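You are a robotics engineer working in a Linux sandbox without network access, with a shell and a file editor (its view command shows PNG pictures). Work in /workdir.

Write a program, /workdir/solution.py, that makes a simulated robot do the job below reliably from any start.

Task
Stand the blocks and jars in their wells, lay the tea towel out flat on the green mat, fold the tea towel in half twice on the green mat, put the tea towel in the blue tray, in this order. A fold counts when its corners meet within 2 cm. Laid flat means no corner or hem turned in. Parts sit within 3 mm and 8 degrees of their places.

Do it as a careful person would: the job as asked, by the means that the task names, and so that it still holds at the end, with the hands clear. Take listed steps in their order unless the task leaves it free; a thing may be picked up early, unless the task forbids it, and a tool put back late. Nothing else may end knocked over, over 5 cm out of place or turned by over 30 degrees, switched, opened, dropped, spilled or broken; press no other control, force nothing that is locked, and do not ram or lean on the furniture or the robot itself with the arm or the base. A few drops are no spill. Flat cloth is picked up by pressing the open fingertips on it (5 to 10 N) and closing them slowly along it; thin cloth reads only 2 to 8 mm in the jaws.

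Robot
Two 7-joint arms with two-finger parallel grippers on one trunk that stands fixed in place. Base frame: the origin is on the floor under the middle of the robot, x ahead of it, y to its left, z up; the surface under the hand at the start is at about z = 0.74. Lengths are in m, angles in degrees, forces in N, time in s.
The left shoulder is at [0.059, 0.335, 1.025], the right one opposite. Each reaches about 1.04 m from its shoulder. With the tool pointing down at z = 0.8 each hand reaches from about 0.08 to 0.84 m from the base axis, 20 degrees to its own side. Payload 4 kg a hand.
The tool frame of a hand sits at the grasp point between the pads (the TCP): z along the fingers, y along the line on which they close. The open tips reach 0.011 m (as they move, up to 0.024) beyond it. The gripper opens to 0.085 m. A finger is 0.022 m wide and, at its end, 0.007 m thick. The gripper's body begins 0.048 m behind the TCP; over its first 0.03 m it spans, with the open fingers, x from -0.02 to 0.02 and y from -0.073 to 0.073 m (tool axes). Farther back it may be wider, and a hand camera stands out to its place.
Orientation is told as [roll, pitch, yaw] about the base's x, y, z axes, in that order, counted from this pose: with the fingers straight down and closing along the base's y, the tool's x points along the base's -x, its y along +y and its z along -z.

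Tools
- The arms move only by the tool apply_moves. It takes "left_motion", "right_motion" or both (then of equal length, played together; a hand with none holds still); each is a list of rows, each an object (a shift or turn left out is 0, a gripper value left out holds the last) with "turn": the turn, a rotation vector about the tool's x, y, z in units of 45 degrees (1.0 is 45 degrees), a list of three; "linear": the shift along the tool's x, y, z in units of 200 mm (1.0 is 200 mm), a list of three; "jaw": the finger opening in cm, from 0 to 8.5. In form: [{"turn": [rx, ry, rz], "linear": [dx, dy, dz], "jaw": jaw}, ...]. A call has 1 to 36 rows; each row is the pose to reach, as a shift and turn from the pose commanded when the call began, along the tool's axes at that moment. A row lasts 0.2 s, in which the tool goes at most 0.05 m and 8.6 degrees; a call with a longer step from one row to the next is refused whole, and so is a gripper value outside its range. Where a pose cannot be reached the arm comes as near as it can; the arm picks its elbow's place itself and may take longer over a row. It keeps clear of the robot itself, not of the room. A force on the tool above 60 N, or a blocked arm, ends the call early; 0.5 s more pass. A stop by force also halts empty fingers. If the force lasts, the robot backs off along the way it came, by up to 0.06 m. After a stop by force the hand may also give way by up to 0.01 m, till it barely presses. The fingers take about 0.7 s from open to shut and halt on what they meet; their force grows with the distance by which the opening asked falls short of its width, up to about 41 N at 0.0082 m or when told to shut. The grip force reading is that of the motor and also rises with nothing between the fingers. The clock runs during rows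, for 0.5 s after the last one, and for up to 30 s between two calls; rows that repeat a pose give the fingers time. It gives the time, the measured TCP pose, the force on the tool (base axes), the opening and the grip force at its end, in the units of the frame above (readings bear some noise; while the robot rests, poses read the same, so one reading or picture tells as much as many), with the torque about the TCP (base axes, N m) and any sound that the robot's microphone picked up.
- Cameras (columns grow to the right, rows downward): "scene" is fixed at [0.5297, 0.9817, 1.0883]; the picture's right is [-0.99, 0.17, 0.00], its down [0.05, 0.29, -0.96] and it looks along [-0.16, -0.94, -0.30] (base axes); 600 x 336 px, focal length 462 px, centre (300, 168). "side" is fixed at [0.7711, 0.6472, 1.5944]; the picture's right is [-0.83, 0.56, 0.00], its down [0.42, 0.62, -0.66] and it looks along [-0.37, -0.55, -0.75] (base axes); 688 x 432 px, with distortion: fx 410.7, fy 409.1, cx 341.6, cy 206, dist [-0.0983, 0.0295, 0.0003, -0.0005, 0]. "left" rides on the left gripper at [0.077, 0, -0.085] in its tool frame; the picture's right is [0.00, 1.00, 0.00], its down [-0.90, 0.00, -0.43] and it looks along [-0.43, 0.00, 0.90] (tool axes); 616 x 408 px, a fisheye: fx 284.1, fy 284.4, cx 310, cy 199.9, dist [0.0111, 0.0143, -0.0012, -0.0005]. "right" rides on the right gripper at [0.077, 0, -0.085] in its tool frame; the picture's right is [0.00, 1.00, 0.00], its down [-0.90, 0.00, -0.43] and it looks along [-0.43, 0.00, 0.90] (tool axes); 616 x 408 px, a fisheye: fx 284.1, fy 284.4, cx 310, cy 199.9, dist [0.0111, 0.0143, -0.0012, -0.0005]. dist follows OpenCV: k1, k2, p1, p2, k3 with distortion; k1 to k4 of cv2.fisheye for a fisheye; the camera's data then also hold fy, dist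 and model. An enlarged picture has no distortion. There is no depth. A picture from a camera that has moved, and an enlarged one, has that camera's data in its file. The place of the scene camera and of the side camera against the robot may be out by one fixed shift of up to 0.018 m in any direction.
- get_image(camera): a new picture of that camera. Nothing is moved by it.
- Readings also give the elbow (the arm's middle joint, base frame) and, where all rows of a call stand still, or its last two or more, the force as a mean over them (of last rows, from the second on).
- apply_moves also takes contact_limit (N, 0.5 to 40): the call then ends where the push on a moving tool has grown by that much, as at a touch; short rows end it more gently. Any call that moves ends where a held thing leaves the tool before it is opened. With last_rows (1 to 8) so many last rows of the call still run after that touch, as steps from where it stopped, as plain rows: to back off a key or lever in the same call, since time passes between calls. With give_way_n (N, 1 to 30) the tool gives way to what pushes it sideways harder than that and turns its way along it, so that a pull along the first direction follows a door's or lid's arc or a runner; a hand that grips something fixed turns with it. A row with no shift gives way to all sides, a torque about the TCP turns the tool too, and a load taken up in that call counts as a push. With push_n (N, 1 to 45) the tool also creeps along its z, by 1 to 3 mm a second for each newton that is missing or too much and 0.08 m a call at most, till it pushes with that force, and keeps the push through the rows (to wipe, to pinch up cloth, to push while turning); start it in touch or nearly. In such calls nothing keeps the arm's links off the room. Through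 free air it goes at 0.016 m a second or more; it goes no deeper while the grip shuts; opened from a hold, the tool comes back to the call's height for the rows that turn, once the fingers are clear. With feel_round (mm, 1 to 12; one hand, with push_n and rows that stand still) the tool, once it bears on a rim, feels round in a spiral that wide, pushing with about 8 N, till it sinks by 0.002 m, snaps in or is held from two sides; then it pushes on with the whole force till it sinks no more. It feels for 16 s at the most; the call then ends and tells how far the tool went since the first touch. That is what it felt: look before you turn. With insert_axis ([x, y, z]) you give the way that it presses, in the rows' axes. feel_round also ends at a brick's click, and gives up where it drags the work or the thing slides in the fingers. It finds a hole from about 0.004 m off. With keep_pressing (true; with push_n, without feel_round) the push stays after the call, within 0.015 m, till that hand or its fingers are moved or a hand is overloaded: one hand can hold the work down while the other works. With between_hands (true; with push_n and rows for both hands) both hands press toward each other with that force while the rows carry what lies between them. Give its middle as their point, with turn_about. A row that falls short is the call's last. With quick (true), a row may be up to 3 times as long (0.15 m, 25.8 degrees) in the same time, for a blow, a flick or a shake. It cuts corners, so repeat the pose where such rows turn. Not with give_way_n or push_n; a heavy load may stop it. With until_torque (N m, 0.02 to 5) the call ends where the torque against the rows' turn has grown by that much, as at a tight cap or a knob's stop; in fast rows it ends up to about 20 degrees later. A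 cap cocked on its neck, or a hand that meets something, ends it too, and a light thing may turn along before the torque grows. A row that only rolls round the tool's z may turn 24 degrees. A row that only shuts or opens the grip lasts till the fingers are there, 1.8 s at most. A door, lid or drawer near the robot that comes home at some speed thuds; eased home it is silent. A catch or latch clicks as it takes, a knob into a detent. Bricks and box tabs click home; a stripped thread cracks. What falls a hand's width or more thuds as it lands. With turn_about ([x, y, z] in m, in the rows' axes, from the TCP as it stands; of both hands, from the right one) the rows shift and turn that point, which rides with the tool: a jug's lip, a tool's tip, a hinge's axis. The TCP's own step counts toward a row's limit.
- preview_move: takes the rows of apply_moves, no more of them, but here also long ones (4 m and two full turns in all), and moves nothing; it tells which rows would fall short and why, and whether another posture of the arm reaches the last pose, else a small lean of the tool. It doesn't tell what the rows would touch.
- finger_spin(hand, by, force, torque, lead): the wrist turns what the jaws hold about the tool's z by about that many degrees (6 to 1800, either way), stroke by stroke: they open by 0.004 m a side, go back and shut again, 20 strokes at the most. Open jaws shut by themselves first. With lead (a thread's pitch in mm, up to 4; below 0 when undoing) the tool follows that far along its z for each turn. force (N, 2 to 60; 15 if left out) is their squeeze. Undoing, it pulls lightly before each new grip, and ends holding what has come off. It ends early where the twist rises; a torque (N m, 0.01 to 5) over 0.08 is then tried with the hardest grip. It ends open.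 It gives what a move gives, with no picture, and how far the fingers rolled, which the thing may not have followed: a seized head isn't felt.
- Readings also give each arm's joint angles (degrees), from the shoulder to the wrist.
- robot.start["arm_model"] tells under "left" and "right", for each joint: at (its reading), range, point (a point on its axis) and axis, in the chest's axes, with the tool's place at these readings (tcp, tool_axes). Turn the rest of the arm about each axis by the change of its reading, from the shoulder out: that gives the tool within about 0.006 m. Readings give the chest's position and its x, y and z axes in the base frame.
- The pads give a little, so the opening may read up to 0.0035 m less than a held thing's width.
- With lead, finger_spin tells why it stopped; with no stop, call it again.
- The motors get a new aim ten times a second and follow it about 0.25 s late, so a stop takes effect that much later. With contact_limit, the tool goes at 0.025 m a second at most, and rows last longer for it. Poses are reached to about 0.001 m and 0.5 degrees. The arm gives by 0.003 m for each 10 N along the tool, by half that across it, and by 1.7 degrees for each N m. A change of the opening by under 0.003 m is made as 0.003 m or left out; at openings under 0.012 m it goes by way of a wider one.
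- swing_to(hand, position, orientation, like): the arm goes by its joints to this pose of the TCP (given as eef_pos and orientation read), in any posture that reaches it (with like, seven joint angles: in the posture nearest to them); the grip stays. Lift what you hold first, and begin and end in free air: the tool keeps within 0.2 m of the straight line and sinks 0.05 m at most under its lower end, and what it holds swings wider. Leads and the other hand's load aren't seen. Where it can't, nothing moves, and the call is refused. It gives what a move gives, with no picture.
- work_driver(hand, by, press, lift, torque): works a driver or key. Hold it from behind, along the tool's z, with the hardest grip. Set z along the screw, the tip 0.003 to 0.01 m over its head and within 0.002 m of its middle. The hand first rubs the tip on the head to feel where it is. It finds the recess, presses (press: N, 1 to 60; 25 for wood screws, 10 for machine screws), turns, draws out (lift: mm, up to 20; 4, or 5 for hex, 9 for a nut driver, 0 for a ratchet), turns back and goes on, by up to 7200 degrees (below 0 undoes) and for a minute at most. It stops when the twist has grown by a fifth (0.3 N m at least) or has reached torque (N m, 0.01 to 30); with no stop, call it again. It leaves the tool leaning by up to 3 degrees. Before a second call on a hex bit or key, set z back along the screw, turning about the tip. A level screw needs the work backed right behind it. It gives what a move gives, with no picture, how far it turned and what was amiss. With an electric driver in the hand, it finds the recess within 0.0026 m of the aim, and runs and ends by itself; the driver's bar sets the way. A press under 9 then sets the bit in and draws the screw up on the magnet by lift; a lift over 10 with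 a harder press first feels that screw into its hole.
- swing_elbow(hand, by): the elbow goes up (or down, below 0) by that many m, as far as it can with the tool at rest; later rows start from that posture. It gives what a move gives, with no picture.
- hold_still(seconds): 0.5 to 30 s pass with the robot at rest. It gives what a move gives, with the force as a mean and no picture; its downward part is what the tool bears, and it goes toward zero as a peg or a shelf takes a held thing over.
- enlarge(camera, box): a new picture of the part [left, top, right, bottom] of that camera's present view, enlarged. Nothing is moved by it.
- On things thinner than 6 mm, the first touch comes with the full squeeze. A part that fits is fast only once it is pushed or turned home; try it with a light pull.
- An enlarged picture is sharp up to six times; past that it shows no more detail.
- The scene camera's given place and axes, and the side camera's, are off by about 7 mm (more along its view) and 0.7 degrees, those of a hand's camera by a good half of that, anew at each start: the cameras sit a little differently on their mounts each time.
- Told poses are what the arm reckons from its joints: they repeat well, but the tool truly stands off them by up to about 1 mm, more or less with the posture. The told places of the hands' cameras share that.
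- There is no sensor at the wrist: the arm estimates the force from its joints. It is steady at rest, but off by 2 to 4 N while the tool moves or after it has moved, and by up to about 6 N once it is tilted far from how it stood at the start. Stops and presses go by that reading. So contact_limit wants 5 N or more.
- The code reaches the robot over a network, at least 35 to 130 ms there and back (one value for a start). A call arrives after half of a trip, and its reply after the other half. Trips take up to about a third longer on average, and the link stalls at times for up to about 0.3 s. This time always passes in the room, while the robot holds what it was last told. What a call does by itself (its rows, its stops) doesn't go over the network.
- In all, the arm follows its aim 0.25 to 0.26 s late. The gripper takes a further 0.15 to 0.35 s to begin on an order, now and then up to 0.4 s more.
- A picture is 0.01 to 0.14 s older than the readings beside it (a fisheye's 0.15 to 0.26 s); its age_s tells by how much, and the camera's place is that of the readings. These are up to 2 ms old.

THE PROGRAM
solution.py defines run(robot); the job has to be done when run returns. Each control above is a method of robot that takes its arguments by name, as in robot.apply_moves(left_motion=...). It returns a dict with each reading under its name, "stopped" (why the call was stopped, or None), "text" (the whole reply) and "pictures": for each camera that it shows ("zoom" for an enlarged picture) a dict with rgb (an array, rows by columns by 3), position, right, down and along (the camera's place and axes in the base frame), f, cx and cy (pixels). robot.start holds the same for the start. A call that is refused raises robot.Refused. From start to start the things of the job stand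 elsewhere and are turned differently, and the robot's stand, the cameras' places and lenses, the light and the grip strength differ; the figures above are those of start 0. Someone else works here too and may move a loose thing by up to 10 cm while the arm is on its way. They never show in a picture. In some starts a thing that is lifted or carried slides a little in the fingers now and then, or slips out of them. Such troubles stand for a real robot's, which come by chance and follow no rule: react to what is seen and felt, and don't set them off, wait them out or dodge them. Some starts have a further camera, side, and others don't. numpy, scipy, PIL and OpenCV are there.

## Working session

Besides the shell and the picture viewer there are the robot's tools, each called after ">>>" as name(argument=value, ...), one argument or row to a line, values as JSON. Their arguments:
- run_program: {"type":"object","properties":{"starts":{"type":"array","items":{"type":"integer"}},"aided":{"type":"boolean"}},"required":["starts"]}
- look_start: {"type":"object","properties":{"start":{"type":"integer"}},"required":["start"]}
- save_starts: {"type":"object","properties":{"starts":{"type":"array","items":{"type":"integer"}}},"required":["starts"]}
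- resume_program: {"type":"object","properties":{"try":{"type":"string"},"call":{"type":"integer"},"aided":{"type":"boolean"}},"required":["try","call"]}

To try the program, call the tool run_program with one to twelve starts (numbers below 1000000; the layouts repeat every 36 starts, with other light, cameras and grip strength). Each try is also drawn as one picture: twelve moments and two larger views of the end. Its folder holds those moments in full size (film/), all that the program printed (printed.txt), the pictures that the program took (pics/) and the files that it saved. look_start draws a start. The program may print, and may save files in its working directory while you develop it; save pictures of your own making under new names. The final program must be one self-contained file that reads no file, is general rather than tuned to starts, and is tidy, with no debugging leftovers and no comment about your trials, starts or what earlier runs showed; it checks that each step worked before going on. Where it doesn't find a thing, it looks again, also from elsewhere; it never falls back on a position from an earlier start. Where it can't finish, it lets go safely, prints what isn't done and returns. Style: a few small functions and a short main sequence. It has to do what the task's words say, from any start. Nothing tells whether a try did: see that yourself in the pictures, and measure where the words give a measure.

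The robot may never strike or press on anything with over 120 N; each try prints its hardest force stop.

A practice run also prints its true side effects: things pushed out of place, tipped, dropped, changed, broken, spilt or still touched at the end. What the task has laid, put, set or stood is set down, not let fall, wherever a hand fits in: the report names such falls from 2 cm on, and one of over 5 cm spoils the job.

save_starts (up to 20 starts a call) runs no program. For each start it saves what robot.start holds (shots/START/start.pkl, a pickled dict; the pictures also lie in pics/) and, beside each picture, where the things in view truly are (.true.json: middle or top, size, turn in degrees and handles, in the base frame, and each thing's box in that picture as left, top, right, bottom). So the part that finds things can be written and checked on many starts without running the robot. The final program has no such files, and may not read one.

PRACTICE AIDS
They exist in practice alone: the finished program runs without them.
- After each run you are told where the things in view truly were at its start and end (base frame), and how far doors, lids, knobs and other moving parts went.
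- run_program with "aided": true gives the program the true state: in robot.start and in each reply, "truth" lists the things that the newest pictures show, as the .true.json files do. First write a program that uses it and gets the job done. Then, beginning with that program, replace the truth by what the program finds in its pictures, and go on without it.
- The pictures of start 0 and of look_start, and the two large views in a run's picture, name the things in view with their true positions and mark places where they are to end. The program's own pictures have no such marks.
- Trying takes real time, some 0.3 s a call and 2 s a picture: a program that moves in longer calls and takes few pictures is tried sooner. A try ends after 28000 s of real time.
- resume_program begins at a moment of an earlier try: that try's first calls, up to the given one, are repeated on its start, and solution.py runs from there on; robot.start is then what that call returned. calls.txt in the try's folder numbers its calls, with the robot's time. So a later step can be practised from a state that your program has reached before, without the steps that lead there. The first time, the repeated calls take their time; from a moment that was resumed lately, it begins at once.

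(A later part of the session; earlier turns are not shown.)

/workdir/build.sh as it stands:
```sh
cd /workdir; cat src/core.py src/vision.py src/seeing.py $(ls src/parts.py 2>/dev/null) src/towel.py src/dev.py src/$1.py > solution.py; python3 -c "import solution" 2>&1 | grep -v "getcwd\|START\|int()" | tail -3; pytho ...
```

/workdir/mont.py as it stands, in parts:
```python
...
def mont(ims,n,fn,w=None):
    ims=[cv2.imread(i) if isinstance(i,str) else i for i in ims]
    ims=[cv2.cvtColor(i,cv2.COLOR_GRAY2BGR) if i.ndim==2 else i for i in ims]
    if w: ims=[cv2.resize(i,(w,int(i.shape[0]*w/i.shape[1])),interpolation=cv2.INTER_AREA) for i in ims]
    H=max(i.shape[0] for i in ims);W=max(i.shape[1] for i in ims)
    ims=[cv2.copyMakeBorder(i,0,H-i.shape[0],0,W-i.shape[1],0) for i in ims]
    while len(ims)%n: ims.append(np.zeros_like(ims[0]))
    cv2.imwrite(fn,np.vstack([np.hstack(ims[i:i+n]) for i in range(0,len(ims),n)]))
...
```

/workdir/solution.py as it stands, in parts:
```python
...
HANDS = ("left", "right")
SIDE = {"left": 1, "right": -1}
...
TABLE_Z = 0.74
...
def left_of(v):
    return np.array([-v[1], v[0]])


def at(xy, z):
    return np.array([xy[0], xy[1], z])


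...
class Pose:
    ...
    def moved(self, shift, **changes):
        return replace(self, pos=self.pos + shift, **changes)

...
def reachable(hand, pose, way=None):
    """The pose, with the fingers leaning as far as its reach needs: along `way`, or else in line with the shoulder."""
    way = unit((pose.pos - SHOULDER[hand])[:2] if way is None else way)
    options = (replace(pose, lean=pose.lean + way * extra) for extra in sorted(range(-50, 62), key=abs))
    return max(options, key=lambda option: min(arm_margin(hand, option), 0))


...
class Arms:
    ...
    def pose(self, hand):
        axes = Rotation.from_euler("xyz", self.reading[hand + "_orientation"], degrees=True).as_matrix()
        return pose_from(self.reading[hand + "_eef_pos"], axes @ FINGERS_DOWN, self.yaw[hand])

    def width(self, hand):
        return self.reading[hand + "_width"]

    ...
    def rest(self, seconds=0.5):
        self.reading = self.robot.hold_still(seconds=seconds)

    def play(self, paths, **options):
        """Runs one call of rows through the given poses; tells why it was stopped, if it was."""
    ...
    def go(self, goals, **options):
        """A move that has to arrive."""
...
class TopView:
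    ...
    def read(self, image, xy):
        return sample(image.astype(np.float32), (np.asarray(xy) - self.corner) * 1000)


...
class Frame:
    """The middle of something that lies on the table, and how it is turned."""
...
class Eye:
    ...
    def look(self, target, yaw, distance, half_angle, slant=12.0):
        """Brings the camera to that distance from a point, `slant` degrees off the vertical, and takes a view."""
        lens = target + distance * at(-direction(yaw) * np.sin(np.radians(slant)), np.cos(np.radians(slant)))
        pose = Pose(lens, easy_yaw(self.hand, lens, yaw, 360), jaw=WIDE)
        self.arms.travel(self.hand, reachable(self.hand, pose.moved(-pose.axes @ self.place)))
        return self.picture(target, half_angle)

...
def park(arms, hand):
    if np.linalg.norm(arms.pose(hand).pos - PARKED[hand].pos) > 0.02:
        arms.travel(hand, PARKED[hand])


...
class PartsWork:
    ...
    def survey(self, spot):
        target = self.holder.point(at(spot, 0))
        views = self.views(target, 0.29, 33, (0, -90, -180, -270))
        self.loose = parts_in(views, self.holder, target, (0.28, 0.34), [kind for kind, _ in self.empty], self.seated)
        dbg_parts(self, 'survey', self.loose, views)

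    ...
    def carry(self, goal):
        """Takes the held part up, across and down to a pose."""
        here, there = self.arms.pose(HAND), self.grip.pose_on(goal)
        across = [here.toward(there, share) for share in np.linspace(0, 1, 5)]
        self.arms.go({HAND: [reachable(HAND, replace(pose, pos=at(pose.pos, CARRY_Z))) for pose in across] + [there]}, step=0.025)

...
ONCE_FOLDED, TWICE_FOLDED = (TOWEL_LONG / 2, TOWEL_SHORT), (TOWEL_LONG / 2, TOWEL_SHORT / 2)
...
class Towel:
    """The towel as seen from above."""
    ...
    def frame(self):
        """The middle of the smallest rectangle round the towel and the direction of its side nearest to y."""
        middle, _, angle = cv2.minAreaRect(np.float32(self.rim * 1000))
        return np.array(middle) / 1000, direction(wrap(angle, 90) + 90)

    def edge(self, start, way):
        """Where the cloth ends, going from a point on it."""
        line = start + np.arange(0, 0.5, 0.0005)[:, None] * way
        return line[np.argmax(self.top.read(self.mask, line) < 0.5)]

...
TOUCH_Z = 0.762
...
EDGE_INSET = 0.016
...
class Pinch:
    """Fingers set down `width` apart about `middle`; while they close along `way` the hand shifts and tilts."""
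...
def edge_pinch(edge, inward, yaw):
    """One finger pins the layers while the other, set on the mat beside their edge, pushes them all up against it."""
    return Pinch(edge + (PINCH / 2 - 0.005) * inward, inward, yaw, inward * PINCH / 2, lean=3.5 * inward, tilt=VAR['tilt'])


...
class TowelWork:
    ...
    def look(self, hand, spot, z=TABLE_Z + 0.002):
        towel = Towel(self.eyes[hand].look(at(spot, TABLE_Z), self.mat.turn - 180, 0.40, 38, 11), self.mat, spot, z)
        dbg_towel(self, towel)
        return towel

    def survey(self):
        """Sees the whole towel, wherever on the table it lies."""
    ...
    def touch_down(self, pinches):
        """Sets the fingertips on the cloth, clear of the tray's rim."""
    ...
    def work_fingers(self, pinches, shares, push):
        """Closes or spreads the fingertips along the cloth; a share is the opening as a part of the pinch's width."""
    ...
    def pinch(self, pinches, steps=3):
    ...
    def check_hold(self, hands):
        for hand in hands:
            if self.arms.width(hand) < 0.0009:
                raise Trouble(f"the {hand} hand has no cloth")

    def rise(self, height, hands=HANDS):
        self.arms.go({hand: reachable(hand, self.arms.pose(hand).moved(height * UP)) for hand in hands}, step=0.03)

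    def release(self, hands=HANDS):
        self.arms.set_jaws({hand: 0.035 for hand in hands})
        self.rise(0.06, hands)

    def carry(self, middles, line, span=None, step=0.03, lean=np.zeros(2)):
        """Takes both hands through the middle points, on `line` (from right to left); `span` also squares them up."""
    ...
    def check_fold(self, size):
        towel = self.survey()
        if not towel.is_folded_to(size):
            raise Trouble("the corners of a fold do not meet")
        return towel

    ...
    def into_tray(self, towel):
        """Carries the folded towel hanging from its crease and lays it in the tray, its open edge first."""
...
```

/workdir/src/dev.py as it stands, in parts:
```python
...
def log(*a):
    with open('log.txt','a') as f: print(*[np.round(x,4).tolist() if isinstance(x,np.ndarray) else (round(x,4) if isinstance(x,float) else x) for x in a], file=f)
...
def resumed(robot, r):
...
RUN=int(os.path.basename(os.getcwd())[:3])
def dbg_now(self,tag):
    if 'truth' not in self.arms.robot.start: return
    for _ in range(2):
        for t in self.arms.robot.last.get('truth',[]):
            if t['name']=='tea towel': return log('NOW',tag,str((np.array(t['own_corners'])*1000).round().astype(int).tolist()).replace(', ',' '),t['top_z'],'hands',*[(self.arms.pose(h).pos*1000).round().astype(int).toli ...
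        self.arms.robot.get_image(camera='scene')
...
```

```bash
cd /workdir && cat src/seeing.py | sed -n 1,140p; cat mont.py; cat tl.sh; for s in 109 115 125 140; do grep -E "^(TOWEL|TRAY)" runs/028_start$s/log.txt | grep -E "TRAY|0\.5[0-9]? 0\.7" | tail -2 | cut -c1-150; done
```

```text
# ---------------------------------------------------------------- seeing the parts

RUBBER, BASE_HEIGHT, HEAD_HEIGHT, HEAD_RADIUS = 0.0028, 0.015, 0.032, 0.008
KNOB = ((0.0063, 0.017), (0.0063, 0.0225), (0.008, 0.0265), (0.008, 0.032), (0.008, 0.037), (0.0072, 0.039), (0.005, 0.04))
JAR_RADIUS, LID_HEIGHT, JAR_HEIGHT = 0.012, 0.0325, 0.042
HOLDER_SIZE, HOLDER_TOP, WELL_DEPTH, PLAY = np.array([0.15, 0.16]), 0.767, 0.011, 0.0008
BOARD_SIZE, BOARD_TOP, BOARD_OFFSET = np.array([0.345, 0.19]), 0.749, np.array([-0.085, 0.0])


def regular(sides, inradius):
    """A regular polygon with one side square to -x, counter-clockwise."""
    angles = 180 + (np.arange(sides) + 0.5) * 360 / sides
    return direction(angles).T * inradius / np.cos(np.pi / sides)


def oblong(length, width):
    return regular(4, 0.5) * [length, width]


def wall_normals(polygon):
    return -np.array([left_of(unit(b - a)) for a, b in zip(polygon, np.roll(polygon, -1, axis=0))])


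def prism(polygon, bottom, top):
    """The faces of an upright prism, each as its outward normal and its offset."""
    walls = [(*normal, 0, normal @ corner) for normal, corner in zip(wall_normals(polygon), polygon)]
    return np.array(walls + [(0, 0, 1, top), (0, 0, -1, -bottom)])


def rim_edges(polygon, z, facing, spacing=0.004):
    """Samples along a level polygon: point, tangent and the normals of the two faces that meet there."""
    for a, b in zip(polygon, np.roll(polygon, -1, axis=0)):
        count, along = max(1, round(np.linalg.norm(b - a) / spacing)), unit(b - a)
        wall = at(-left_of(along), 0)
        for share in (np.arange(count) + 0.5) / count:
            yield at(a + (b - a) * share, z), at(along, 0), wall, facing * UP if facing else wall


def corner_edges(polygon, heights):
    for before, corner, after in zip(np.roll(polygon, 1, axis=0), polygon, np.roll(polygon, -1, axis=0)):
        for z in heights:
            yield at(corner, z), UP, at(-left_of(unit(corner - before)), 0), at(-left_of(unit(after - corner)), 0)


def turned_surface(profile):
    """Samples of a surface of revolution. They have no tangent and count where they are seen edge-on."""
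    for a, b in zip(np.array(profile), np.array(profile[1:])):
        (radius, z), (outward, upward) = (a + b) / 2, -left_of(unit(b - a))
        for radial in direction(np.arange(0, 360, 20)).T:
            yield at(radius * radial, z), np.zeros(3), at(outward * radial, upward), at(outward * radial, upward)


class Model:
    """A thing in its own frame: the prisms that it fills, and samples of the edges that it shows."""

    def __init__(self, solids, *edges):
        self.solids, self.samples = solids, np.array([edge for group in edges for edge in group])
        self.points, self.tangents, self.normals = self.samples[:, 0], self.samples[:, 1], self.samples[:, 2:]
        self.smooth = ~self.tangents.any(1)

    def above(self, height):
        return Model(self.solids, self.samples[self.points[:, 2] > height])

    def sighted(self, view, turns, places):
        """For many poses at once, the samples that the view shows: pose, sample, pixel and the edge's normal."""
        rays = np.einsum("mji,mj->mi", turns, view.origin - places)[:, None] - self.points
        facing = np.einsum("mni,nki->mnk", rays, self.normals).max(2) / np.linalg.norm(rays[:, :1], axis=2)
        pose, index = np.nonzero(np.where(self.smooth, np.abs(facing) < 0.17, facing > 0.05))
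        across = np.where(self.smooth[index, None], self.normals[index, 0], np.cross(self.tangents[index], rays[pose, index]))
        pixels = view.project(np.einsum("kij,kj->ki", turns[pose], self.points[index]) + places[pose])
        normals = np.einsum("kij,kj->ki", turns[pose], across) @ view.axes[:, :2]
        shown = sample(view.clear, pixels) > 0.5
        normals /= 1e-12 + np.linalg.norm(normals, axis=1, keepdims=True)
        return pose[shown], index[shown], pixels[shown], normals[shown]

    def support(self, views, turns, places, blur):
        """How well, from 0 to 1, the views' edges bear out each of many poses, give or take `blur` metres."""
        total, count = np.zeros(len(places)), np.full(len(places), 10.0)
        for view in views:
            pose, _, pixels, normals = self.sighted(view, turns, places)
            edges = view.edges(max(0.6, round(blur * view.pixels_at(places[0]) * 2) / 2))
            total += np.bincount(pose, (sample(edges, pixels) * doubled(normals)).sum(1), len(places))
            count += np.bincount(pose, minlength=len(places))
        return total / count

    def matches(self, view, axes, place, reach):
        """Samples with the picture's strongest edge within `reach` pixels across: point, pixel, normal, weight."""
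        _, index, pixels, normals = self.sighted(view, axes[None], place[None])
        steps = np.linspace(-reach, reach, 21)
        slopes = sample(view.slopes, pixels[:, None] + steps[:, None] * normals[:, None]).reshape(-1, 21, 2, 3)
        strength = np.linalg.norm(np.einsum("nsdc,nd->nsc", slopes, normals), axis=2)
        peaks = (strength[:, 1:-1] >= strength[:, :-2]) & (strength[:, 1:-1] > strength[:, 2:])
        best = 1 + np.argmax(peaks * np.sqrt(strength[:, 1:-1]) * (1 - 0.6 * (steps[1:-1] / reach) ** 2), axis=1)
        rows = np.arange(len(best))
        before, top, after = (strength[rows, best + k] for k in (-1, 0, 1))
        offset = steps[best] + reach / 20 * np.clip((after - before) / np.maximum(2 * top - before - after, 1e-9), -1, 1)
        weight = peaks.any(1) * top ** 2 / (EDGE_FLOOR ** 2 + (slopes[rows, best] ** 2).sum((1, 2)))
        return self.points[index], pixels + offset[:, None] * normals, normals, weight

    def misfits(self, views, axes, place, reach):
        """A function that gives, for a pose near this one, the distances in pixels to the matching edges."""
        found = [self.matches(view, axes, place, reach * view.pixels_at(place)) for view in views]
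        return lambda axes, place: np.concatenate([
            weight * softened(((view.project(points @ axes.T + place) - pixels) * normals).sum(1), 0.2 * reach * view.pixels_at(place))
            for view, (points, pixels, normals, weight) in zip(views, found)])


@dataclass
class Kind:
    """A kind of part: its foot, the turn after which it looks the same, and its wells in the holder's frame."""
    name: str
    foot: np.ndarray
    period: float
    wells: tuple

    def __post_init__(self):
        self.is_jar = len(self.wells) > 1
        if self.is_jar:
            self.handle_height, self.handle_width = JAR_HEIGHT - 0.009, 2 * JAR_RADIUS
            self.model = Model([prism(self.foot, 0, JAR_HEIGHT)], rim_edges(self.foot, 0, -1),
                               rim_edges(self.foot, LID_HEIGHT, 0), rim_edges(self.foot * 0.96, JAR_HEIGHT, 1),
                               turned_surface([(JAR_RADIUS, z) for z in np.linspace(0, LID_HEIGHT, 6)]))
        else:
            self.handle_height, self.handle_width = HEAD_HEIGHT, 2 * HEAD_RADIUS
            walls = corner_edges(self.foot, (0.007, 0.012)) if self.period > 30 else turned_surface(
                [(0.017, z) for z in (0.002, 0.008, BASE_HEIGHT)])
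            self.model = Model([prism(self.foot, 0, BASE_HEIGHT), prism(regular(8, HEAD_RADIUS), BASE_HEIGHT, 0.04)],
                               rim_edges(self.foot, 0, -1), rim_edges(self.foot, RUBBER, 0),
                               rim_edges(self.foot, BASE_HEIGHT, 1), walls, turned_surface(KNOB))


KINDS = (Kind("oblong block", oblong(0.042, 0.020), 180, ((-0.042, -0.052),)),
         Kind("square block", regular(4, 0.015), 90, ((-0.048, 0.0),)),
         Kind("round block", regular(16, 0.0167), 22.5, ((-0.048, 0.052),)),
         Kind("six-sided block", regular(6, 0.016), 60, ((0.002, -0.008),)),
         Kind("three-sided block", regular(3, 0.0115), 120, ((-0.0035, 0.045),)),
         Kind("ink jar", regular(12, JAR_RADIUS), 30, ((0.05, 0.03), (0.05, -0.035))))
WELLS = [(kind, well) for kind in KINDS for well in kind.wells]
import sys, cv2, numpy as np
def mont(ims,n,fn,w=None):
    ims=[cv2.imread(i) if isinstance(i,str) else i for i in ims]
    ims=[cv2.cvtColor(i,cv2.COLOR_GRAY2BGR) if i.ndim==2 else i for i in ims]
    if w: ims=[cv2.resize(i,(w,int(i.shape[0]*w/i.shape[1])),interpolation=cv2.INTER_AREA) for i in ims]
    H=max(i.shape[0] for i in ims);W=max(i.shape[1] for i in ims)
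    ims=[cv2.copyMakeBorder(i,0,H-i.shape[0],0,W-i.shape[1],0) for i in ims]
    while len(ims)%n: ims.append(np.zeros_like(ims[0]))
    cv2.imwrite(fn,np.vstack([np.hstack(ims[i:i+n]) for i in range(0,len(ims),n)]))
if __name__=='__main__':
    mont(sys.argv[4:],int(sys.argv[2]),sys.argv[1],int(sys.argv[3]))
#!/bin/bash
# towel logs of run number $1
cd /workdir; date
for R in runs/$1_*; do echo "--- $R"; grep -v "^#" $R/log.txt | grep -v "${2:-ZZZ}" | cut -c1-200; grep "short\|REFUSED\|force" $R/log.txt | sed 's/F\[[^]]*\]//g' | cut -c1-330; done
TOWEL [[278 -65 742] [519 244 742] [244 363 741] [492 66 749]] 0.56 0.764 | 01 391 23 387 12 299 30 251
TOWEL [[564 203 741] [554 208 742] [238 206 742] [247 206 741]] 0.52 0.753 | 01 11 23 9 12 316 30 317
TOWEL [[379 -105 743] [568 241 741] [361 359 769] [588 -7 744]] 0.56 0.769 | 01 394 23 431 12 239 30 230
TOWEL [[660 169 741] [656 173 741] [339 174 743] [344 167 741]] 0.51 0.753 | 01 5 23 8 12 317 30 316
TOWEL [[276 -75 743] [510 236 751] [261 366 741] [458 69 743]] 0.57 0.764 | 01 389 23 356 12 281 30 232
TOWEL [[561 201 741] [555 208 745] [239 204 742] [247 204 741]] 0.51 0.755 | 01 10 23 8 12 316 30 314
TOWEL [[376 -69 742] [563 271 745] [369 400 750] [596 16 745]] 0.55 0.769 | 01 388 23 446 12 233 30 235
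TOWEL [[658 202 742] [654 209 742] [337 208 743] [342 206 741]] 0.51 0.754 | 01 8 23 5 12 317 30 316
```

```bash
cd /workdir && cat >> src/dev.py <<'EOF'
def dbg_side(w,tag,spot,half=0.12):
    if not VAR.get('pics'): return
    r=w.arms.robot
    if not hasattr(r,'_s') or 'sc' not in r.__dict__: r.sc=r.get_image(camera='scene')['pictures']['scene']; r._s=1
    P=r.sc; d=np.array(spot)-P['position']; z=d@P['along']; u=P['cx']+P['f']*(d@P['right'])/z; v=P['cy']+P['f']*(d@P['down'])/z; h=half*P['f']/z
    o=r.enlarge(camera='scene',box=[int(u-h),int(v-h*0.6),int(u+h),int(v+h*0.4)])
    im=o['pictures']['zoom']['rgb'][...,::-1].copy(); cv2.putText(im,tag,(5,25),0,0.9,(255,0,255),2); cv2.imwrite('s%03d.jpg'%r.n,im)
EOF
sed -i "s/if not hasattr(r,'_s') or 'sc' not in r.__dict__: r.sc=r.get_image(camera='scene')\['pictures'\]\['scene'\]; r._s=1/if 'sc' not in r.__dict__: r.sc=r.get_image(camera='scene')['pictures']['scene']/" src/dev.py
cat > src/e15.py <<'EOF'
import re
START=int(os.getcwd().split('start')[-1])
VAR=dict(steps=12,tries=1,ex=0.05,bias=0.002,tilt=3,side=(-1,1)[RUN%2==0],short=0.005,low=0.012,sweep=0.03,pics=1)
def pinch_edge(self, towel, side):
    middle, line = towel.frame()
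    outward, pinches = -side * left_of(line), {}
    for hand, yaw in (("left", -90), ("right", -270)):
        end = towel.edge(towel.edge(middle, outward) - 0.03 * outward, SIDE[hand] * line)
        pinches[hand] = edge_pinch(towel.edge(end - EDGE_INSET * SIDE[hand] * line, outward), -outward, yaw)
    self.pinch(pinches, 13)
    return outward
def fold_again(self, towel):
    spot=at(towel.middle+0.11*self.mat.left,0.75)
    outward = pinch_edge(self, towel, VAR['side'])
    dbg_side(self,'pinched',spot+at(outward*0.11,0),0.07); dbg_now(self,'pinched')
    starts = {hand: self.arms.pose(hand) for hand in HANDS}
    spans = {hand: towel.edge(pose.pos[:2], -outward) + (0.043 + VAR['short']) * outward - pose.pos[:2] for hand, pose in starts.items()}
    def arc(*shares):
        self.arms.go({hand: [reachable(hand, replace(pose, pos=at(pose.pos[:2] + s * spans[hand], TOUCH_Z + 0.003 + 0.1 * np.sin(np.pi * s) ** 0.9 + VAR['low'] * s), lean=np.zeros(2)))
                             for s in shares] for hand, pose in starts.items()}, step=0.015)
    arc(0.05,0.1,0.16,0.22)
    dbg_side(self,'up',spot+at(outward*0.08,0.02),0.09); dbg_now(self,'up')
    arc(0.3,0.4,0.5,0.6,0.7,0.8,0.9,0.95,1)
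    dbg_side(self,'down',spot-at(outward*0.08,0),0.11); dbg_now(self,'down')
    self.arms.play({hand: [self.arms.pose(hand).moved(at(-outward * shift, 0), jaw=jaw) for shift,jaw in ((0,0.005),(0.005,0.015),(0.012,0.03),(0.02,0.045),(0.025,0.055),(0.025,0.055))] for hand in HANDS})
    dbg_side(self,'open',spot-at(outward*0.08,0),0.11); dbg_now(self,'open')
    self.arms.go({hand: self.arms.pose(hand).moved(at(-outward*VAR['sweep'],0)) for hand in HANDS},step=0.008)
    dbg_side(self,'swept',spot-at(outward*0.08,0),0.11); dbg_now(self,'swept')
    self.rise(0.06)
    dbg_side(self,'off',spot-at(outward*0.08,0),0.11)
    return self.check_fold(TWICE_FOLDED)
def run(robot):
    log(VAR)
    try:
        arms,eyes,mat=resumed(robot,'028_start%d'%START)
        w=TowelWork.__new__(TowelWork); w.arms,w.eyes,w.mat,w.bed,w.square=arms,eyes,mat,mat,{}
        t=eval(re.search(r'TRAY (\[.*?\]) (\S+)',open('/workdir/runs/028_start%d/log.txt'%START).read()).expand(r'(\1,\2)')); w.tray=Frame(np.array(t[0]),t[1])
        towel=w.survey(); towel=fold_again(w,towel)
        if VAR['side']<0: w.into_tray(towel)
    except Exception as e:
        import traceback; log(traceback.format_exc()[-700:])
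EOF
./build.sh e15 2>&1 | tail -3; python3 /tmp/names.py solution.py | head
```

```text
  File "<string>", line 1, in <module>
    import solution
  File "/workdir/solution.py", line 1838, in <module>
undefined {}
unused ['set_up_eyes', 'PartsWork', 'truth_towel', 'dbg_truth', 'fill_wells', 'finish', 'sys', '_']
self? []
```

>>> resume_program(
  try="028_start115",
  call=126,
  aided=true,
)

```text
start 115: the program ran to its end; ended at 375 s after 53 calls; force stops 0; side effects: none; picture: runs/045_start115/film.png
truly, at the start (base frame, m): round printing block middle [0.457, 0.418, 0.769], turned -142.0 degrees; square printing block middle [0.378, 0.557, 0.769], turned -70.0 degrees; oblong printing block middle [0.473, 0.495, 0.769], turned -82.0 degrees; three-sided printing block middle [0.396, 0.446, 0.769], turned 175.0 degrees; six-sided printing block middle [0.463, 0.557, 0.769], turned -78.0 degrees; ink jar middle [0.362, 0.375, 0.752], turned 0.0 degrees; ink jar middle [0.391, 0.494, 0.77], turned -126.0 degrees; tea towel middle [0.542, 0.165, 0.76], its own corners [[0.561, 0.021, 0.741], [0.602, 0.188, 0.741], [0.487, 0.256, 0.741], [0.476, 0.145, 0.741]], 26% lying open; green mat top [0.503, 0.12, 0.74], turned -90.0 degrees; linen tray top [0.437, -0.308, 0.744], turned -90.0 degrees; printing set board middle [0.513, 0.495, 0.748], turned -90.0 degrees; printing block holder middle [0.598, 0.495, 0.758], turned -90.0 degrees
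truly, at the end (base frame, m): round printing block middle [0.457, 0.419, 0.769], turned -142.0 degrees; square printing block middle [0.378, 0.558, 0.769], turned -70.0 degrees; oblong printing block middle [0.473, 0.496, 0.769], turned -82.0 degrees; three-sided printing block middle [0.396, 0.447, 0.769], turned 175.0 degrees; six-sided printing block middle [0.463, 0.558, 0.769], turned -78.0 degrees; ink jar middle [0.36, 0.381, 0.752], turned 0.0 degrees; ink jar middle [0.391, 0.495, 0.77], turned -126.0 degrees; tea towel middle [0.432, -0.31, 0.748], its own corners [[0.511, -0.203, 0.745], [0.515, -0.198, 0.747], [0.531, -0.223, 0.754], [0.492, -0.211, 0.768]], 27% lying open; green mat top [0.503, 0.12, 0.74], turned -90.0 degrees; linen tray top [0.437, -0.308, 0.744], turned -90.0 degrees; printing set board middle [0.513, 0.496, 0.748], turned -90.0 degrees; printing block holder middle [0.598, 0.496, 0.758], turned -90.0 degrees; blue tray middle [0.437, -0.308, 0.755], turned -90.0 degrees
```

```bash
cd /workdir && bash tl.sh 045 && python3 mont.py v/m.png 3 520 runs/045_*/s*.jpg
```

```text
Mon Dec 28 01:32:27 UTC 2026
--- runs/045_start115
{'steps': 12, 'tries': 1, 'ex': 0.05, 'bias': 0.002, 'tilt': 3, 'side': -1, 'short': 0.005, 'low': 0.012, 'sweep': 0.03, 'pics': 1}
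SEE 5 area 0.52 tips [0.5, 1.15, 1.15, 0.5] motifs 9 hems [] 
TOWEL [[660 169 741] [656 173 741] [339 174 743] [344 167 741]] 0.51 0.753 | 01 5 23 8 12 317 30 316
NOW pinched [[655 172 741] [650 177 741] [383 170 744] [376 161 741]] 0.765 hands [380, 159, 766] [375, -41, 766]
NOW up [[655 172 741] [651 177 741] [431 171 809] [414 161 804]] 0.829 hands [431, 160, 831] [427, -42, 832]
NOW down [[659 172 741] [655 176 741] [613 170 754] [593 158 754]] 0.775 hands [613, 158, 777] [610, -42, 775]
NOW open [[659 172 741] [655 177 741] [667 167 750] [599 154 755]] 0.765 hands [637, 158, 776] [635, -42, 775]
NOW swept [[659 172 741] [655 177 741] [668 167 749] [623 166 767]] 0.767 hands [667, 159, 776] [664, -43, 775]
SEE 30 area 0.27 tips [0.0, 0.12, 0.7, 0.5] motifs 3 hems [] 
TOWEL [[659 172 741] [655 177 741] [668 167 750] [626 166 767]] 0.27 0.767 | 01 6 23 45 12 18 30 42
shape [12.606, 11.3004] [9.0, 10.0, 9.0, 10.0] 1.0613
behind left 77 0 0.0041
behind right 77 0 0.0037
NOW lift [[657 167 741] [653 171 741] [664 156 751] [627 160 766]] 0.815 hands [541, 163, 813] [534, -34, 814]
TRAY [0.4349, -0.3067] -0.3559 0.2111 0.2809
laid [0.3, -0.3] [0.0, 0.0]
NOW tdown [[500 -199 745] [503 -193 747] [521 -217 754] [480 -207 768]] 0.78 hands [380, -208, 776] [379, -405, 774]
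SEE 53 area 0.27 tips [-0.24, 0.15, 0.27, 0.3, -0.59] motifs 3 hems [] 
TOWEL [[511 -203 745] [515 -198 747] [531 -223 754] [492 -211 768]] 0.27 0.769 | 01 6 23 43 12 30 30 30
shape [17.1339, 15.6522] [20.0, 17.0, 20.0, 18.0] 1.0736
{'steps': 12, 'tries': 1, 'ex': 0.05, 'bias': 0.002, 'tilt': 3, 'side': -1, 'short': 0.005, 'low': 0.012, 'sweep': 0.03, 'pics': 1}
```

View /workdir/v/m.png

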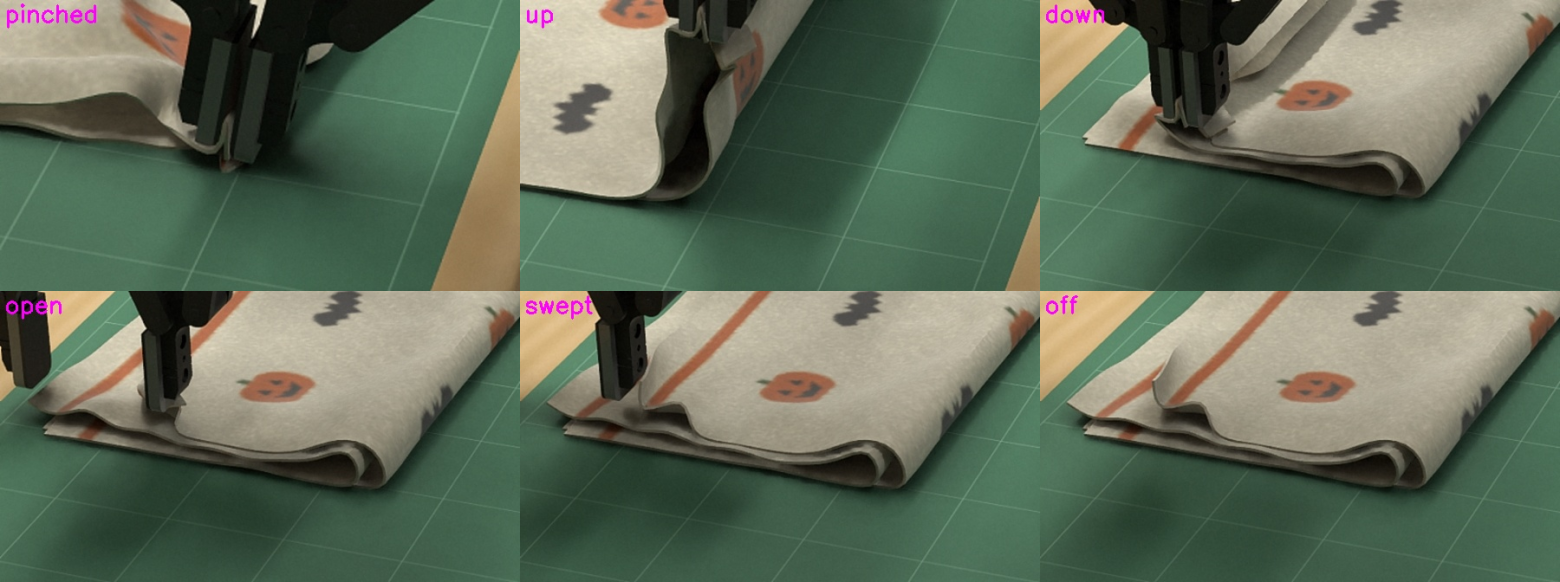

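```bash
cd /workdir && python3 -c "
import cv2,glob
from mont import mont
F=sorted(glob.glob('runs/045_*/s*.jpg')); I=[cv2.imread(f) for f in F]; print(I[0].shape)
def crop(i,x0,y0,x1,y1):
    h,w=i.shape[:2]; return cv2.resize(i[int(y0*h):int(y1*h),int(x0*w):int(x1*w)],(600,420),interpolation=cv2.INTER_CUBIC)
g=lambda i:(255*(i/255.)**0.7).astype('uint8')
mont([g(crop(I[0],.2,.15,.65,.72)),g(crop(I[2],.08,.2,.48,.7)),g(crop(I[3],.03,.15,.43,.65)),g(crop(I[5],.03,.15,.43,.65))],2,'v/m.png')"
```

```text
(336, 600, 3)
```

View /workdir/v/m.png

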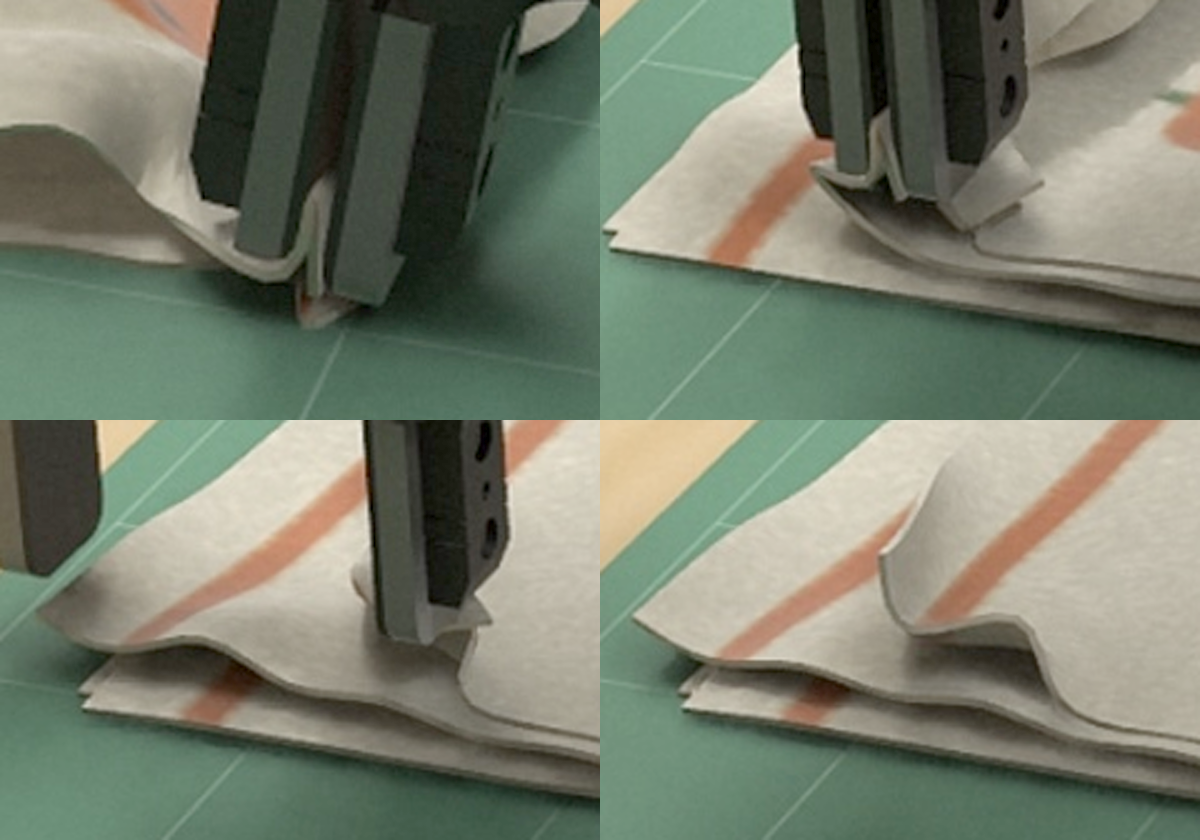

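```bash
cd /workdir && for s in 261 262 281 283 287; do echo "== $s"; head -1 runs/044_start$s/log.txt; sed -n '/== FLAT/,$p' runs/044_start$s/log.txt | grep -E "^(TOWEL|NOW|corner)" | cut -c1-150; done
```

```text
== 261
{'steps': 10, 'tries': 1, 'ex': 0.03, 'bias': 0.005, 'tilt': 3}
TOWEL [[243 170 741] [247 173 743] [564 170 742] [559 165 741]] 0.52 0.755 | 01 5 23 7 12 317 30 316
NOW lift [[251 174 741] [264 180 743] [523 169 789] [536 157 777]] 0.809 hands [524, 156, 812] [522, -45, 811]
NOW hang [[700 175 765] [694 183 779] [697 170 1050] [713 157 1042]] 1.07 hands [693, 157, 1072] [694, -44, 1071]
NOW mid [[561 175 741] [544 185 741] [454 171 820] [469 159 810]] 0.839 hands [454, 158, 842] [454, -43, 842]
TOWEL [[561 175 741] [544 185 741] [454 171 820] [469 159 810]] 0.28 0.84 | 01 19 23 21 12 120 30 116
corner [0.5619, 0.1742]
TOWEL [[561 176 741] [544 185 741] [576 169 742] [574 168 743]] 0.27 0.761 | 01 19 23 2 12 35 30 15
NOW lift [[568 165 741] [550 175 741] [586 159 741] [583 159 741]] 0.817 hands [457, 165, 815] [455, -42, 813]
NOW tdown [[382 -225 746] [375 -123 745] [430 -143 745] [389 -237 745]] 0.781 hands [288, -131, 775] [289, -337, 774]
TOWEL [[382 -225 745] [375 -123 745] [430 -139 745] [389 -235 745]] 0.26 0.779 | 01 102 23 104 12 57 30 12
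== 262
{'steps': 10, 'tries': 1, 'ex': 0.03, 'bias': 0.005, 'tilt': 0}
TOWEL [[703 91 741] [702 98 741] [386 98 746] [387 95 741]] 0.52 0.755 | 01 7 23 5 12 316 30 316
NOW lift [[663 88 791] [665 94 797] [392 98 746] [392 95 741]] 0.811 hands [663, 82, 816] [663, -120, 811]
NOW hang [[729 85 1048] [728 92 1054] [732 94 766] [738 85 762]] 1.069 hands [721, 82, 1072] [719, -119, 1072]
NOW mid [[482 88 819] [483 94 825] [577 104 741] [592 88 751]] 0.839 hands [481, 83, 843] [482, -119, 843]
TOWEL [[481 88 819] [483 94 825] [577 104 741] [592 88 751]] 0.29 0.839 | 01 8 23 24 12 126 30 130
corner [0.596, 0.0863]
TOWEL [[617 74 741] [614 81 749] [577 104 741] [592 89 750]] 0.28 0.761 | 01 11 23 23 12 44 30 30
NOW lift [[611 75 741] [609 81 747] [579 101 741] [593 86 751]] 0.809 hands [484, 86, 815] [480, -127, 813]
NOW tdown [[584 -358 745] [546 -269 745] [521 -234 748] [562 -341 746]] 0.783 hands [444, -245, 777] [427, -457, 777]
TOWEL [[584 -358 745] [547 -269 745] [524 -235 749] [562 -341 746]] 0.27 0.784 | 01 96 23 112 12 41 30 27
== 281
{'steps': 10, 'tries': 1, 'ex': 0.03, 'bias': 0.007, 'tilt': 3}
TOWEL [[382 92 741] [378 83 741] [695 99 741] [699 94 741]] 0.51 0.754 | 01 9 23 6 12 317 30 317
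TOWEL [[382 92 741] [378 83 741] [695 99 741] [699 94 741]] 0.51 0.754 | 01 9 23 6 12 317 30 317
NOW lift [[387 95 741] [383 87 741] [657 98 791] [656 91 784]] 0.803 hands [657, 84, 810] [662, -116, 810]
NOW hang [[735 90 762] [730 87 765] [728 94 1053] [729 86 1046]] 1.067 hands [721, 82, 1072] [720, -119, 1072]
NOW mid [[595 89 749] [577 93 749] [482 95 823] [482 88 816]] 0.835 hands [481, 81, 842] [481, -120, 842]
TOWEL [[595 89 749] [577 93 749] [482 94 823] [482 87 816]] 0.3 0.835 | 01 18 23 9 12 120 30 131
corner [0.599, 0.0855]
TOWEL [[596 89 742] [581 95 741] [618 79 743] [619 75 741]] 0.28 0.76 | 01 16 23 4 12 40 30 26
NOW lift [[592 94 742] [576 99 741] [609 85 742] [613 82 741]] 0.811 hands [485, 76, 814] [485, -132, 813]
NOW tdown [[542 -205 745] [489 -204 746] [564 -220 746] [562 -220 745]] 0.775 hands [423, -230, 776] [424, -438, 775]
TOWEL [[554 -207 745] [499 -203 746] [575 -224 746] [573 -224 745]] 0.27 0.775 | 01 55 23 2 12 78 30 25
== 283
{'steps': 10, 'tries': 1, 'ex': 0.03, 'bias': 0.005, 'tilt': 3}
TOWEL [[657 92 747] [655 95 752] [342 99 743] [342 88 745]] 0.5 0.756 | 01 6 23 11 12 313 30 315
NOW lift [[618 87 808] [618 83 818] [352 103 741] [349 89 748]] 0.818 hands [618, 80, 810] [618, -116, 809]
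NOW hang [[721 88 1069] [718 85 1079] [738 102 776] [715 81 765]] 1.079 hands [720, 81, 1072] [722, -115, 1072]
NOW mid [[481 89 840] [480 85 851] [571 117 749] [595 85 741]] 0.851 hands [480, 82, 842] [482, -115, 842]
TOWEL [[481 89 840] [480 85 851] [571 117 749] [595 85 741]] 0.3 0.851 | 01 11 23 40 12 140 30 151
corner [0.574, 0.1134]
TOWEL [[584 112 755] [591 107 764] [580 118 747] [602 84 741]] 0.26 0.772 | 01 12 23 40 12 23 30 36
NOW lift [[579 111 753] [586 108 761] [574 116 747] [598 82 741]] 0.818 hands [475, 102, 813] [476, -102, 813]
NOW tdown [[523 -398 745] [483 -302 751] [475 -299 745] [496 -382 745]] 0.786 hands [370, -311, 775] [383, -514, 775]
TOWEL [[523 -397 745] [483 -302 750] [475 -298 745] [498 -383 745]] 0.26 0.786 | 01 103 23 88 12 10 30 28
== 287
{'steps': 10, 'tries': 1, 'ex': 0.03, 'bias': 0.005, 'tilt': 0}
TOWEL [[568 109 743] [561 114 744] [246 114 749] [252 111 743]] 0.52 0.754 | 01 8 23 9 12 315 30 316
NOW lift [[525 109 790] [526 109 803] [250 115 748] [256 112 743]] 0.816 hands [526, 99, 812] [521, -105, 811]
NOW hang [[695 110 1049] [692 110 1062] [680 112 764] [686 104 762]] 1.077 hands [691, 101, 1071] [693, -103, 1071]
NOW mid [[454 111 821] [453 110 834] [555 122 741] [563 111 741]] 0.847 hands [453, 101, 843] [452, -104, 841]
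TOWEL [[454 111 821] [453 110 834] [555 122 741] [563 111 741]] 0.3 0.847 | 01 13 23 13 12 138 30 135
corner [0.5527, 0.1215]
TOWEL [[562 113 749] [558 115 749] [557 122 741] [565 111 741]] 0.27 0.768 | 01 4 23 13 12 10 30 8
NOW lift [[556 115 747] [545 118 748] [549 123 741] [558 112 741]] 0.812 hands [443, 104, 815] [445, -97, 813]
NOW tdown [[420 -187 747] [401 -181 754] [407 -177 745] [417 -187 745]] 0.776 hands [284, -186, 778] [277, -385, 777]
TOWEL [[420 -185 747] [401 -180 752] [407 -176 745] [417 -187 745]] 0.27 0.772 | 01 20 23 14 12 10 30 4
```

```bash
cd /workdir && cat > src/xlib.py <<'EOF'
import re
START=int(os.getcwd().split('start')[-1])
def rel(self,tag):
    for _ in range(2):
        for t in self.arms.robot.last.get('truth',[]):
            if t['name']=='tea towel':
                c=np.array(t['own_corners'])*1000; m=c.mean(0); d=np.linalg.norm(c[:,None]-c,axis=2).max()
                return log('REL',tag,str((c-[m[0],m[1],741]).round().astype(int).tolist()).replace(', ',' '),'at',m[:2].round().astype(int).tolist(),'spread %.0f'%d,'w',*[round(self.arms.width(h)*1000,1) for h in HANDS])
        self.arms.robot.get_image(camera='scene')
def setup(robot,run='028'):
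    log(VAR)
    arms,eyes,mat=resumed(robot,'%s_start%d'%(run,START))
    w=TowelWork.__new__(TowelWork); w.arms,w.eyes,w.mat,w.bed,w.square=arms,eyes,mat,mat,{}
    t=eval(re.search(r'TRAY (\[.*?\]) (\S+)',open('/workdir/runs/%s_start%d/log.txt'%(run,START)).read()).expand(r'(\1,\2)')); w.tray=Frame(np.array(t[0]),t[1])
    return w
def pinch2(self,pinches,steps,push):
    self.touch_down(pinches)
    self.work_fingers(pinches,(1,1,1,*np.linspace(1,0,steps+1),0),push)
    if max(self.arms.width(hand) for hand in pinches) > 0.01: self.arms.rest()
    self.check_hold(pinches)
def across(self,towel,spot,w,insets):
    line=towel.frame()[1]
    return {hand: Pinch(towel.edge(spot,SIDE[hand]*line)-inset*SIDE[hand]*line,left_of(line),yaw,width=w) for hand,yaw,inset in zip(HANDS,(-90,-270),insets)}
def lefthand(self,z=0.76): return at(self.arms.pose('left').pos[:2]+[0,0.015],z)
def mid(self): return (self.arms.pose('left').pos+self.arms.pose('right').pos)/2
def look2(self):
    spot=mid(self)[:2]+[0.06,0]; park(self.arms,'right'); return Towel(self.eyes['left'].look(at(spot,TABLE_Z),self.mat.turn-180,0.40,38,11),self.mat,spot,TABLE_Z+0.004)
def H(self,towel,w=0.055,steps=16,push=7,insets=(0.016,0.016),lean=0):
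    middle,line=towel.frame()
    row=towel.motifs[np.argsort(np.abs((towel.motifs-middle)@left_of(line)))[:3]].mean(0)
    log('row-middle',(row-middle)*1000)
    pinch2(self,across(self,towel,row+VAR.get('b',0)*self.mat.ahead,w,insets),steps,push); rel(self,'pinched'); dbg_side(self,'H pinched',lefthand(self),0.06)
    self.rise(0.17); self.arms.rest(); rel(self,'hang'); dbg_side(self,'H hang',lefthand(self,0.84),0.2)
    lay(self,at(middle+[-0.04,0],0),0.15,lean)
def lay(self,end,hang,lean=0):
    way=-self.mat.ahead; end=end[:2]; L=np.array([lean,0.])
    self.carry([at(end-way*0.16,TABLE_Z+hang+0.035)],self.mat.left)
    self.carry([at(end-way*0.14,TABLE_Z+hang+0.01),at(end-way*0.08,TABLE_Z+0.03+hang*0.55),at(end-way*0.03,TOUCH_Z+0.03),at(end,TOUCH_Z+0.009)],self.mat.left,step=0.015,lean=L)
    rel(self,'down'); dbg_side(self,'down',lefthand(self)+[0.06,0,0],0.1)
    spot=lefthand(self)+[0.06,0,0]
    self.release(); rel(self,'off'); dbg_side(self,'off',spot,0.1)
def Tmid(self,towel,w=0.055,gap=0.012,steps=16,push=8,insets=(0.018,0.018)):
    middle,line=towel.frame(); out=left_of(line)
    e=towel.edge(middle,out)
    pinch2(self,across(self,towel,e-(gap+w/2)*out,w,insets),steps,push); rel(self,'T pinched'); dbg_side(self,'T pinched',lefthand(self),0.06)
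    self.rise(0.14); self.arms.rest(); rel(self,'T hang'); dbg_side(self,'T hang',lefthand(self,0.84),0.17)
    lay(self,at(e-(gap+w/2)*out,0),0.158-gap-w)
EOF
cat > src/e15.py <<'EOF'
VAR=dict(steps=12,tries=1,ex=0.05,bias=0.002,tilt=3,pics=1)
def run(robot):
    try:
        w=setup(robot); towel=w.survey(); rel(w,'start')
        H(w,towel)
        Tmid(w,look2(w))
    except Exception as e:
        import traceback; log(traceback.format_exc()[-700:])
EOF
cat build.sh; cat > bx.sh <<'EOF'
cd /workdir; cat src/{core,vision,seeing,parts,towel,dev,xlib,$1}.py > solution.py; python3 /tmp/names.py solution.py | head -1
EOF
cat > rl.sh <<'EOF'
cd /workdir; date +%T; for R in runs/$1_*; do grep -v "^#\|^SEE\|^TOWEL\|^{" $R/log.txt | cut -c1-170; grep "short\|REFUSED\|force" $R/log.txt | grep "^#" | sed 's/F\[[^]]*\]//g' | cut -c1-250; done; python3 mont.py v/m.png ${2:-4} ${3:-390} runs/$1_*/s*.jpg
EOF
bash bx.sh e15
```

```text
cd /workdir; cat src/core.py src/vision.py src/seeing.py $(ls src/parts.py 2>/dev/null) src/towel.py src/dev.py src/$1.py > solution.py; python3 -c "import solution" 2>&1 | grep -v "getcwd\|START\|int()" | tail -3; python3 -m pyflakes solution.py 2>/dev/null | head
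undefined {}
```

>>> resume_program(
  try="028_start115",
  call=126,
  aided=true,
)

```text
start 115: the program ran to its end; ended at 361 s after 47 calls; force stops 0; side effects: none; picture: runs/046_start115/film.png
truly, at the start (base frame, m): round printing block middle [0.457, 0.418, 0.769], turned -142.0 degrees; square printing block middle [0.378, 0.557, 0.769], turned -70.0 degrees; oblong printing block middle [0.473, 0.495, 0.769], turned -82.0 degrees; three-sided printing block middle [0.396, 0.446, 0.769], turned 175.0 degrees; six-sided printing block middle [0.463, 0.557, 0.769], turned -78.0 degrees; ink jar middle [0.362, 0.375, 0.752], turned 0.0 degrees; ink jar middle [0.391, 0.494, 0.77], turned -126.0 degrees; tea towel middle [0.542, 0.165, 0.76], its own corners [[0.561, 0.021, 0.741], [0.602, 0.188, 0.741], [0.487, 0.256, 0.741], [0.476, 0.145, 0.741]], 26% lying open; green mat top [0.503, 0.12, 0.74], turned -90.0 degrees; linen tray top [0.437, -0.308, 0.744], turned -90.0 degrees; printing set board middle [0.513, 0.495, 0.748], turned -90.0 degrees; printing block holder middle [0.598, 0.495, 0.758], turned -90.0 degrees
truly, at the end (base frame, m): round printing block middle [0.457, 0.419, 0.769], turned -142.0 degrees; square printing block middle [0.378, 0.558, 0.769], turned -70.0 degrees; oblong printing block middle [0.473, 0.496, 0.769], turned -82.0 degrees; three-sided printing block middle [0.396, 0.447, 0.769], turned 175.0 degrees; six-sided printing block middle [0.463, 0.558, 0.769], turned -78.0 degrees; ink jar middle [0.36, 0.381, 0.752], turned 0.0 degrees; ink jar middle [0.391, 0.495, 0.77], turned -126.0 degrees; tea towel middle [0.501, 0.055, 0.746], its own corners [[0.585, 0.166, 0.741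], [0.586, 0.166, 0.743], [0.567, 0.156, 0.741], [0.568, 0.133, 0.741]], 27% lying open; green mat top [0.503, 0.12, 0.74], turned -90.0 degrees; linen tray top [0.437, -0.308, 0.744], turned -90.0 degrees; blue tray middle [0.437, -0.308, 0.755], turned -90.0 degrees; printing set board middle [0.513, 0.496, 0.748], turned -90.0 degrees; printing block holder middle [0.598, 0.496, 0.758], turned -90.0 degrees
```

```bash
cd /workdir && bash rl.sh 046
```

```text
01:41:07
REL start [[160 -2 0] [156 2 0] [-161 3 2] [-156 -4 0]] at [500, 171] spread 321 w 85.1 35.2
row-middle [1.1029, -25.197]
REL pinched [[143 0 0] [139 4 0] [-144 0 2] [-139 -4 0]] at [501, 166] spread 287 w 4.4 3.3
REL hang [[13 5 22] [15 5 27] [-14 -3 28] [-14 -6 24]] at [493, 165] spread 31 w 4.4 3.3
REL down [[9 4 0] [11 8 1] [-18 -4 0] [-3 -10 0]] at [586, 164] spread 31 w 4.4 3.7
REL off [[9 5 0] [11 9 1] [-18 -4 0] [-3 -10 0]] at [586, 164] spread 32 w 35.5 35.2
REL T pinched [[10 6 0] [10 8 1] [-19 -2 0] [0 -10 0]] at [572, 164] spread 31 w 14.1 4.4
REL T hang [[14 6 29] [18 6 31] [-18 0 38] [-16 -10 27]] at [476, 160] spread 38 w 14.1 4.4
REL down [[8 11 0] [10 11 2] [-9 1 0] [-8 -22 0]] at [575, 156] spread 38 w 14.1 4.4
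REL off [[8 11 0] [10 11 2] [-10 1 0] [-8 -22 0]] at [576, 155] spread 38 w 34.8 35.2
```

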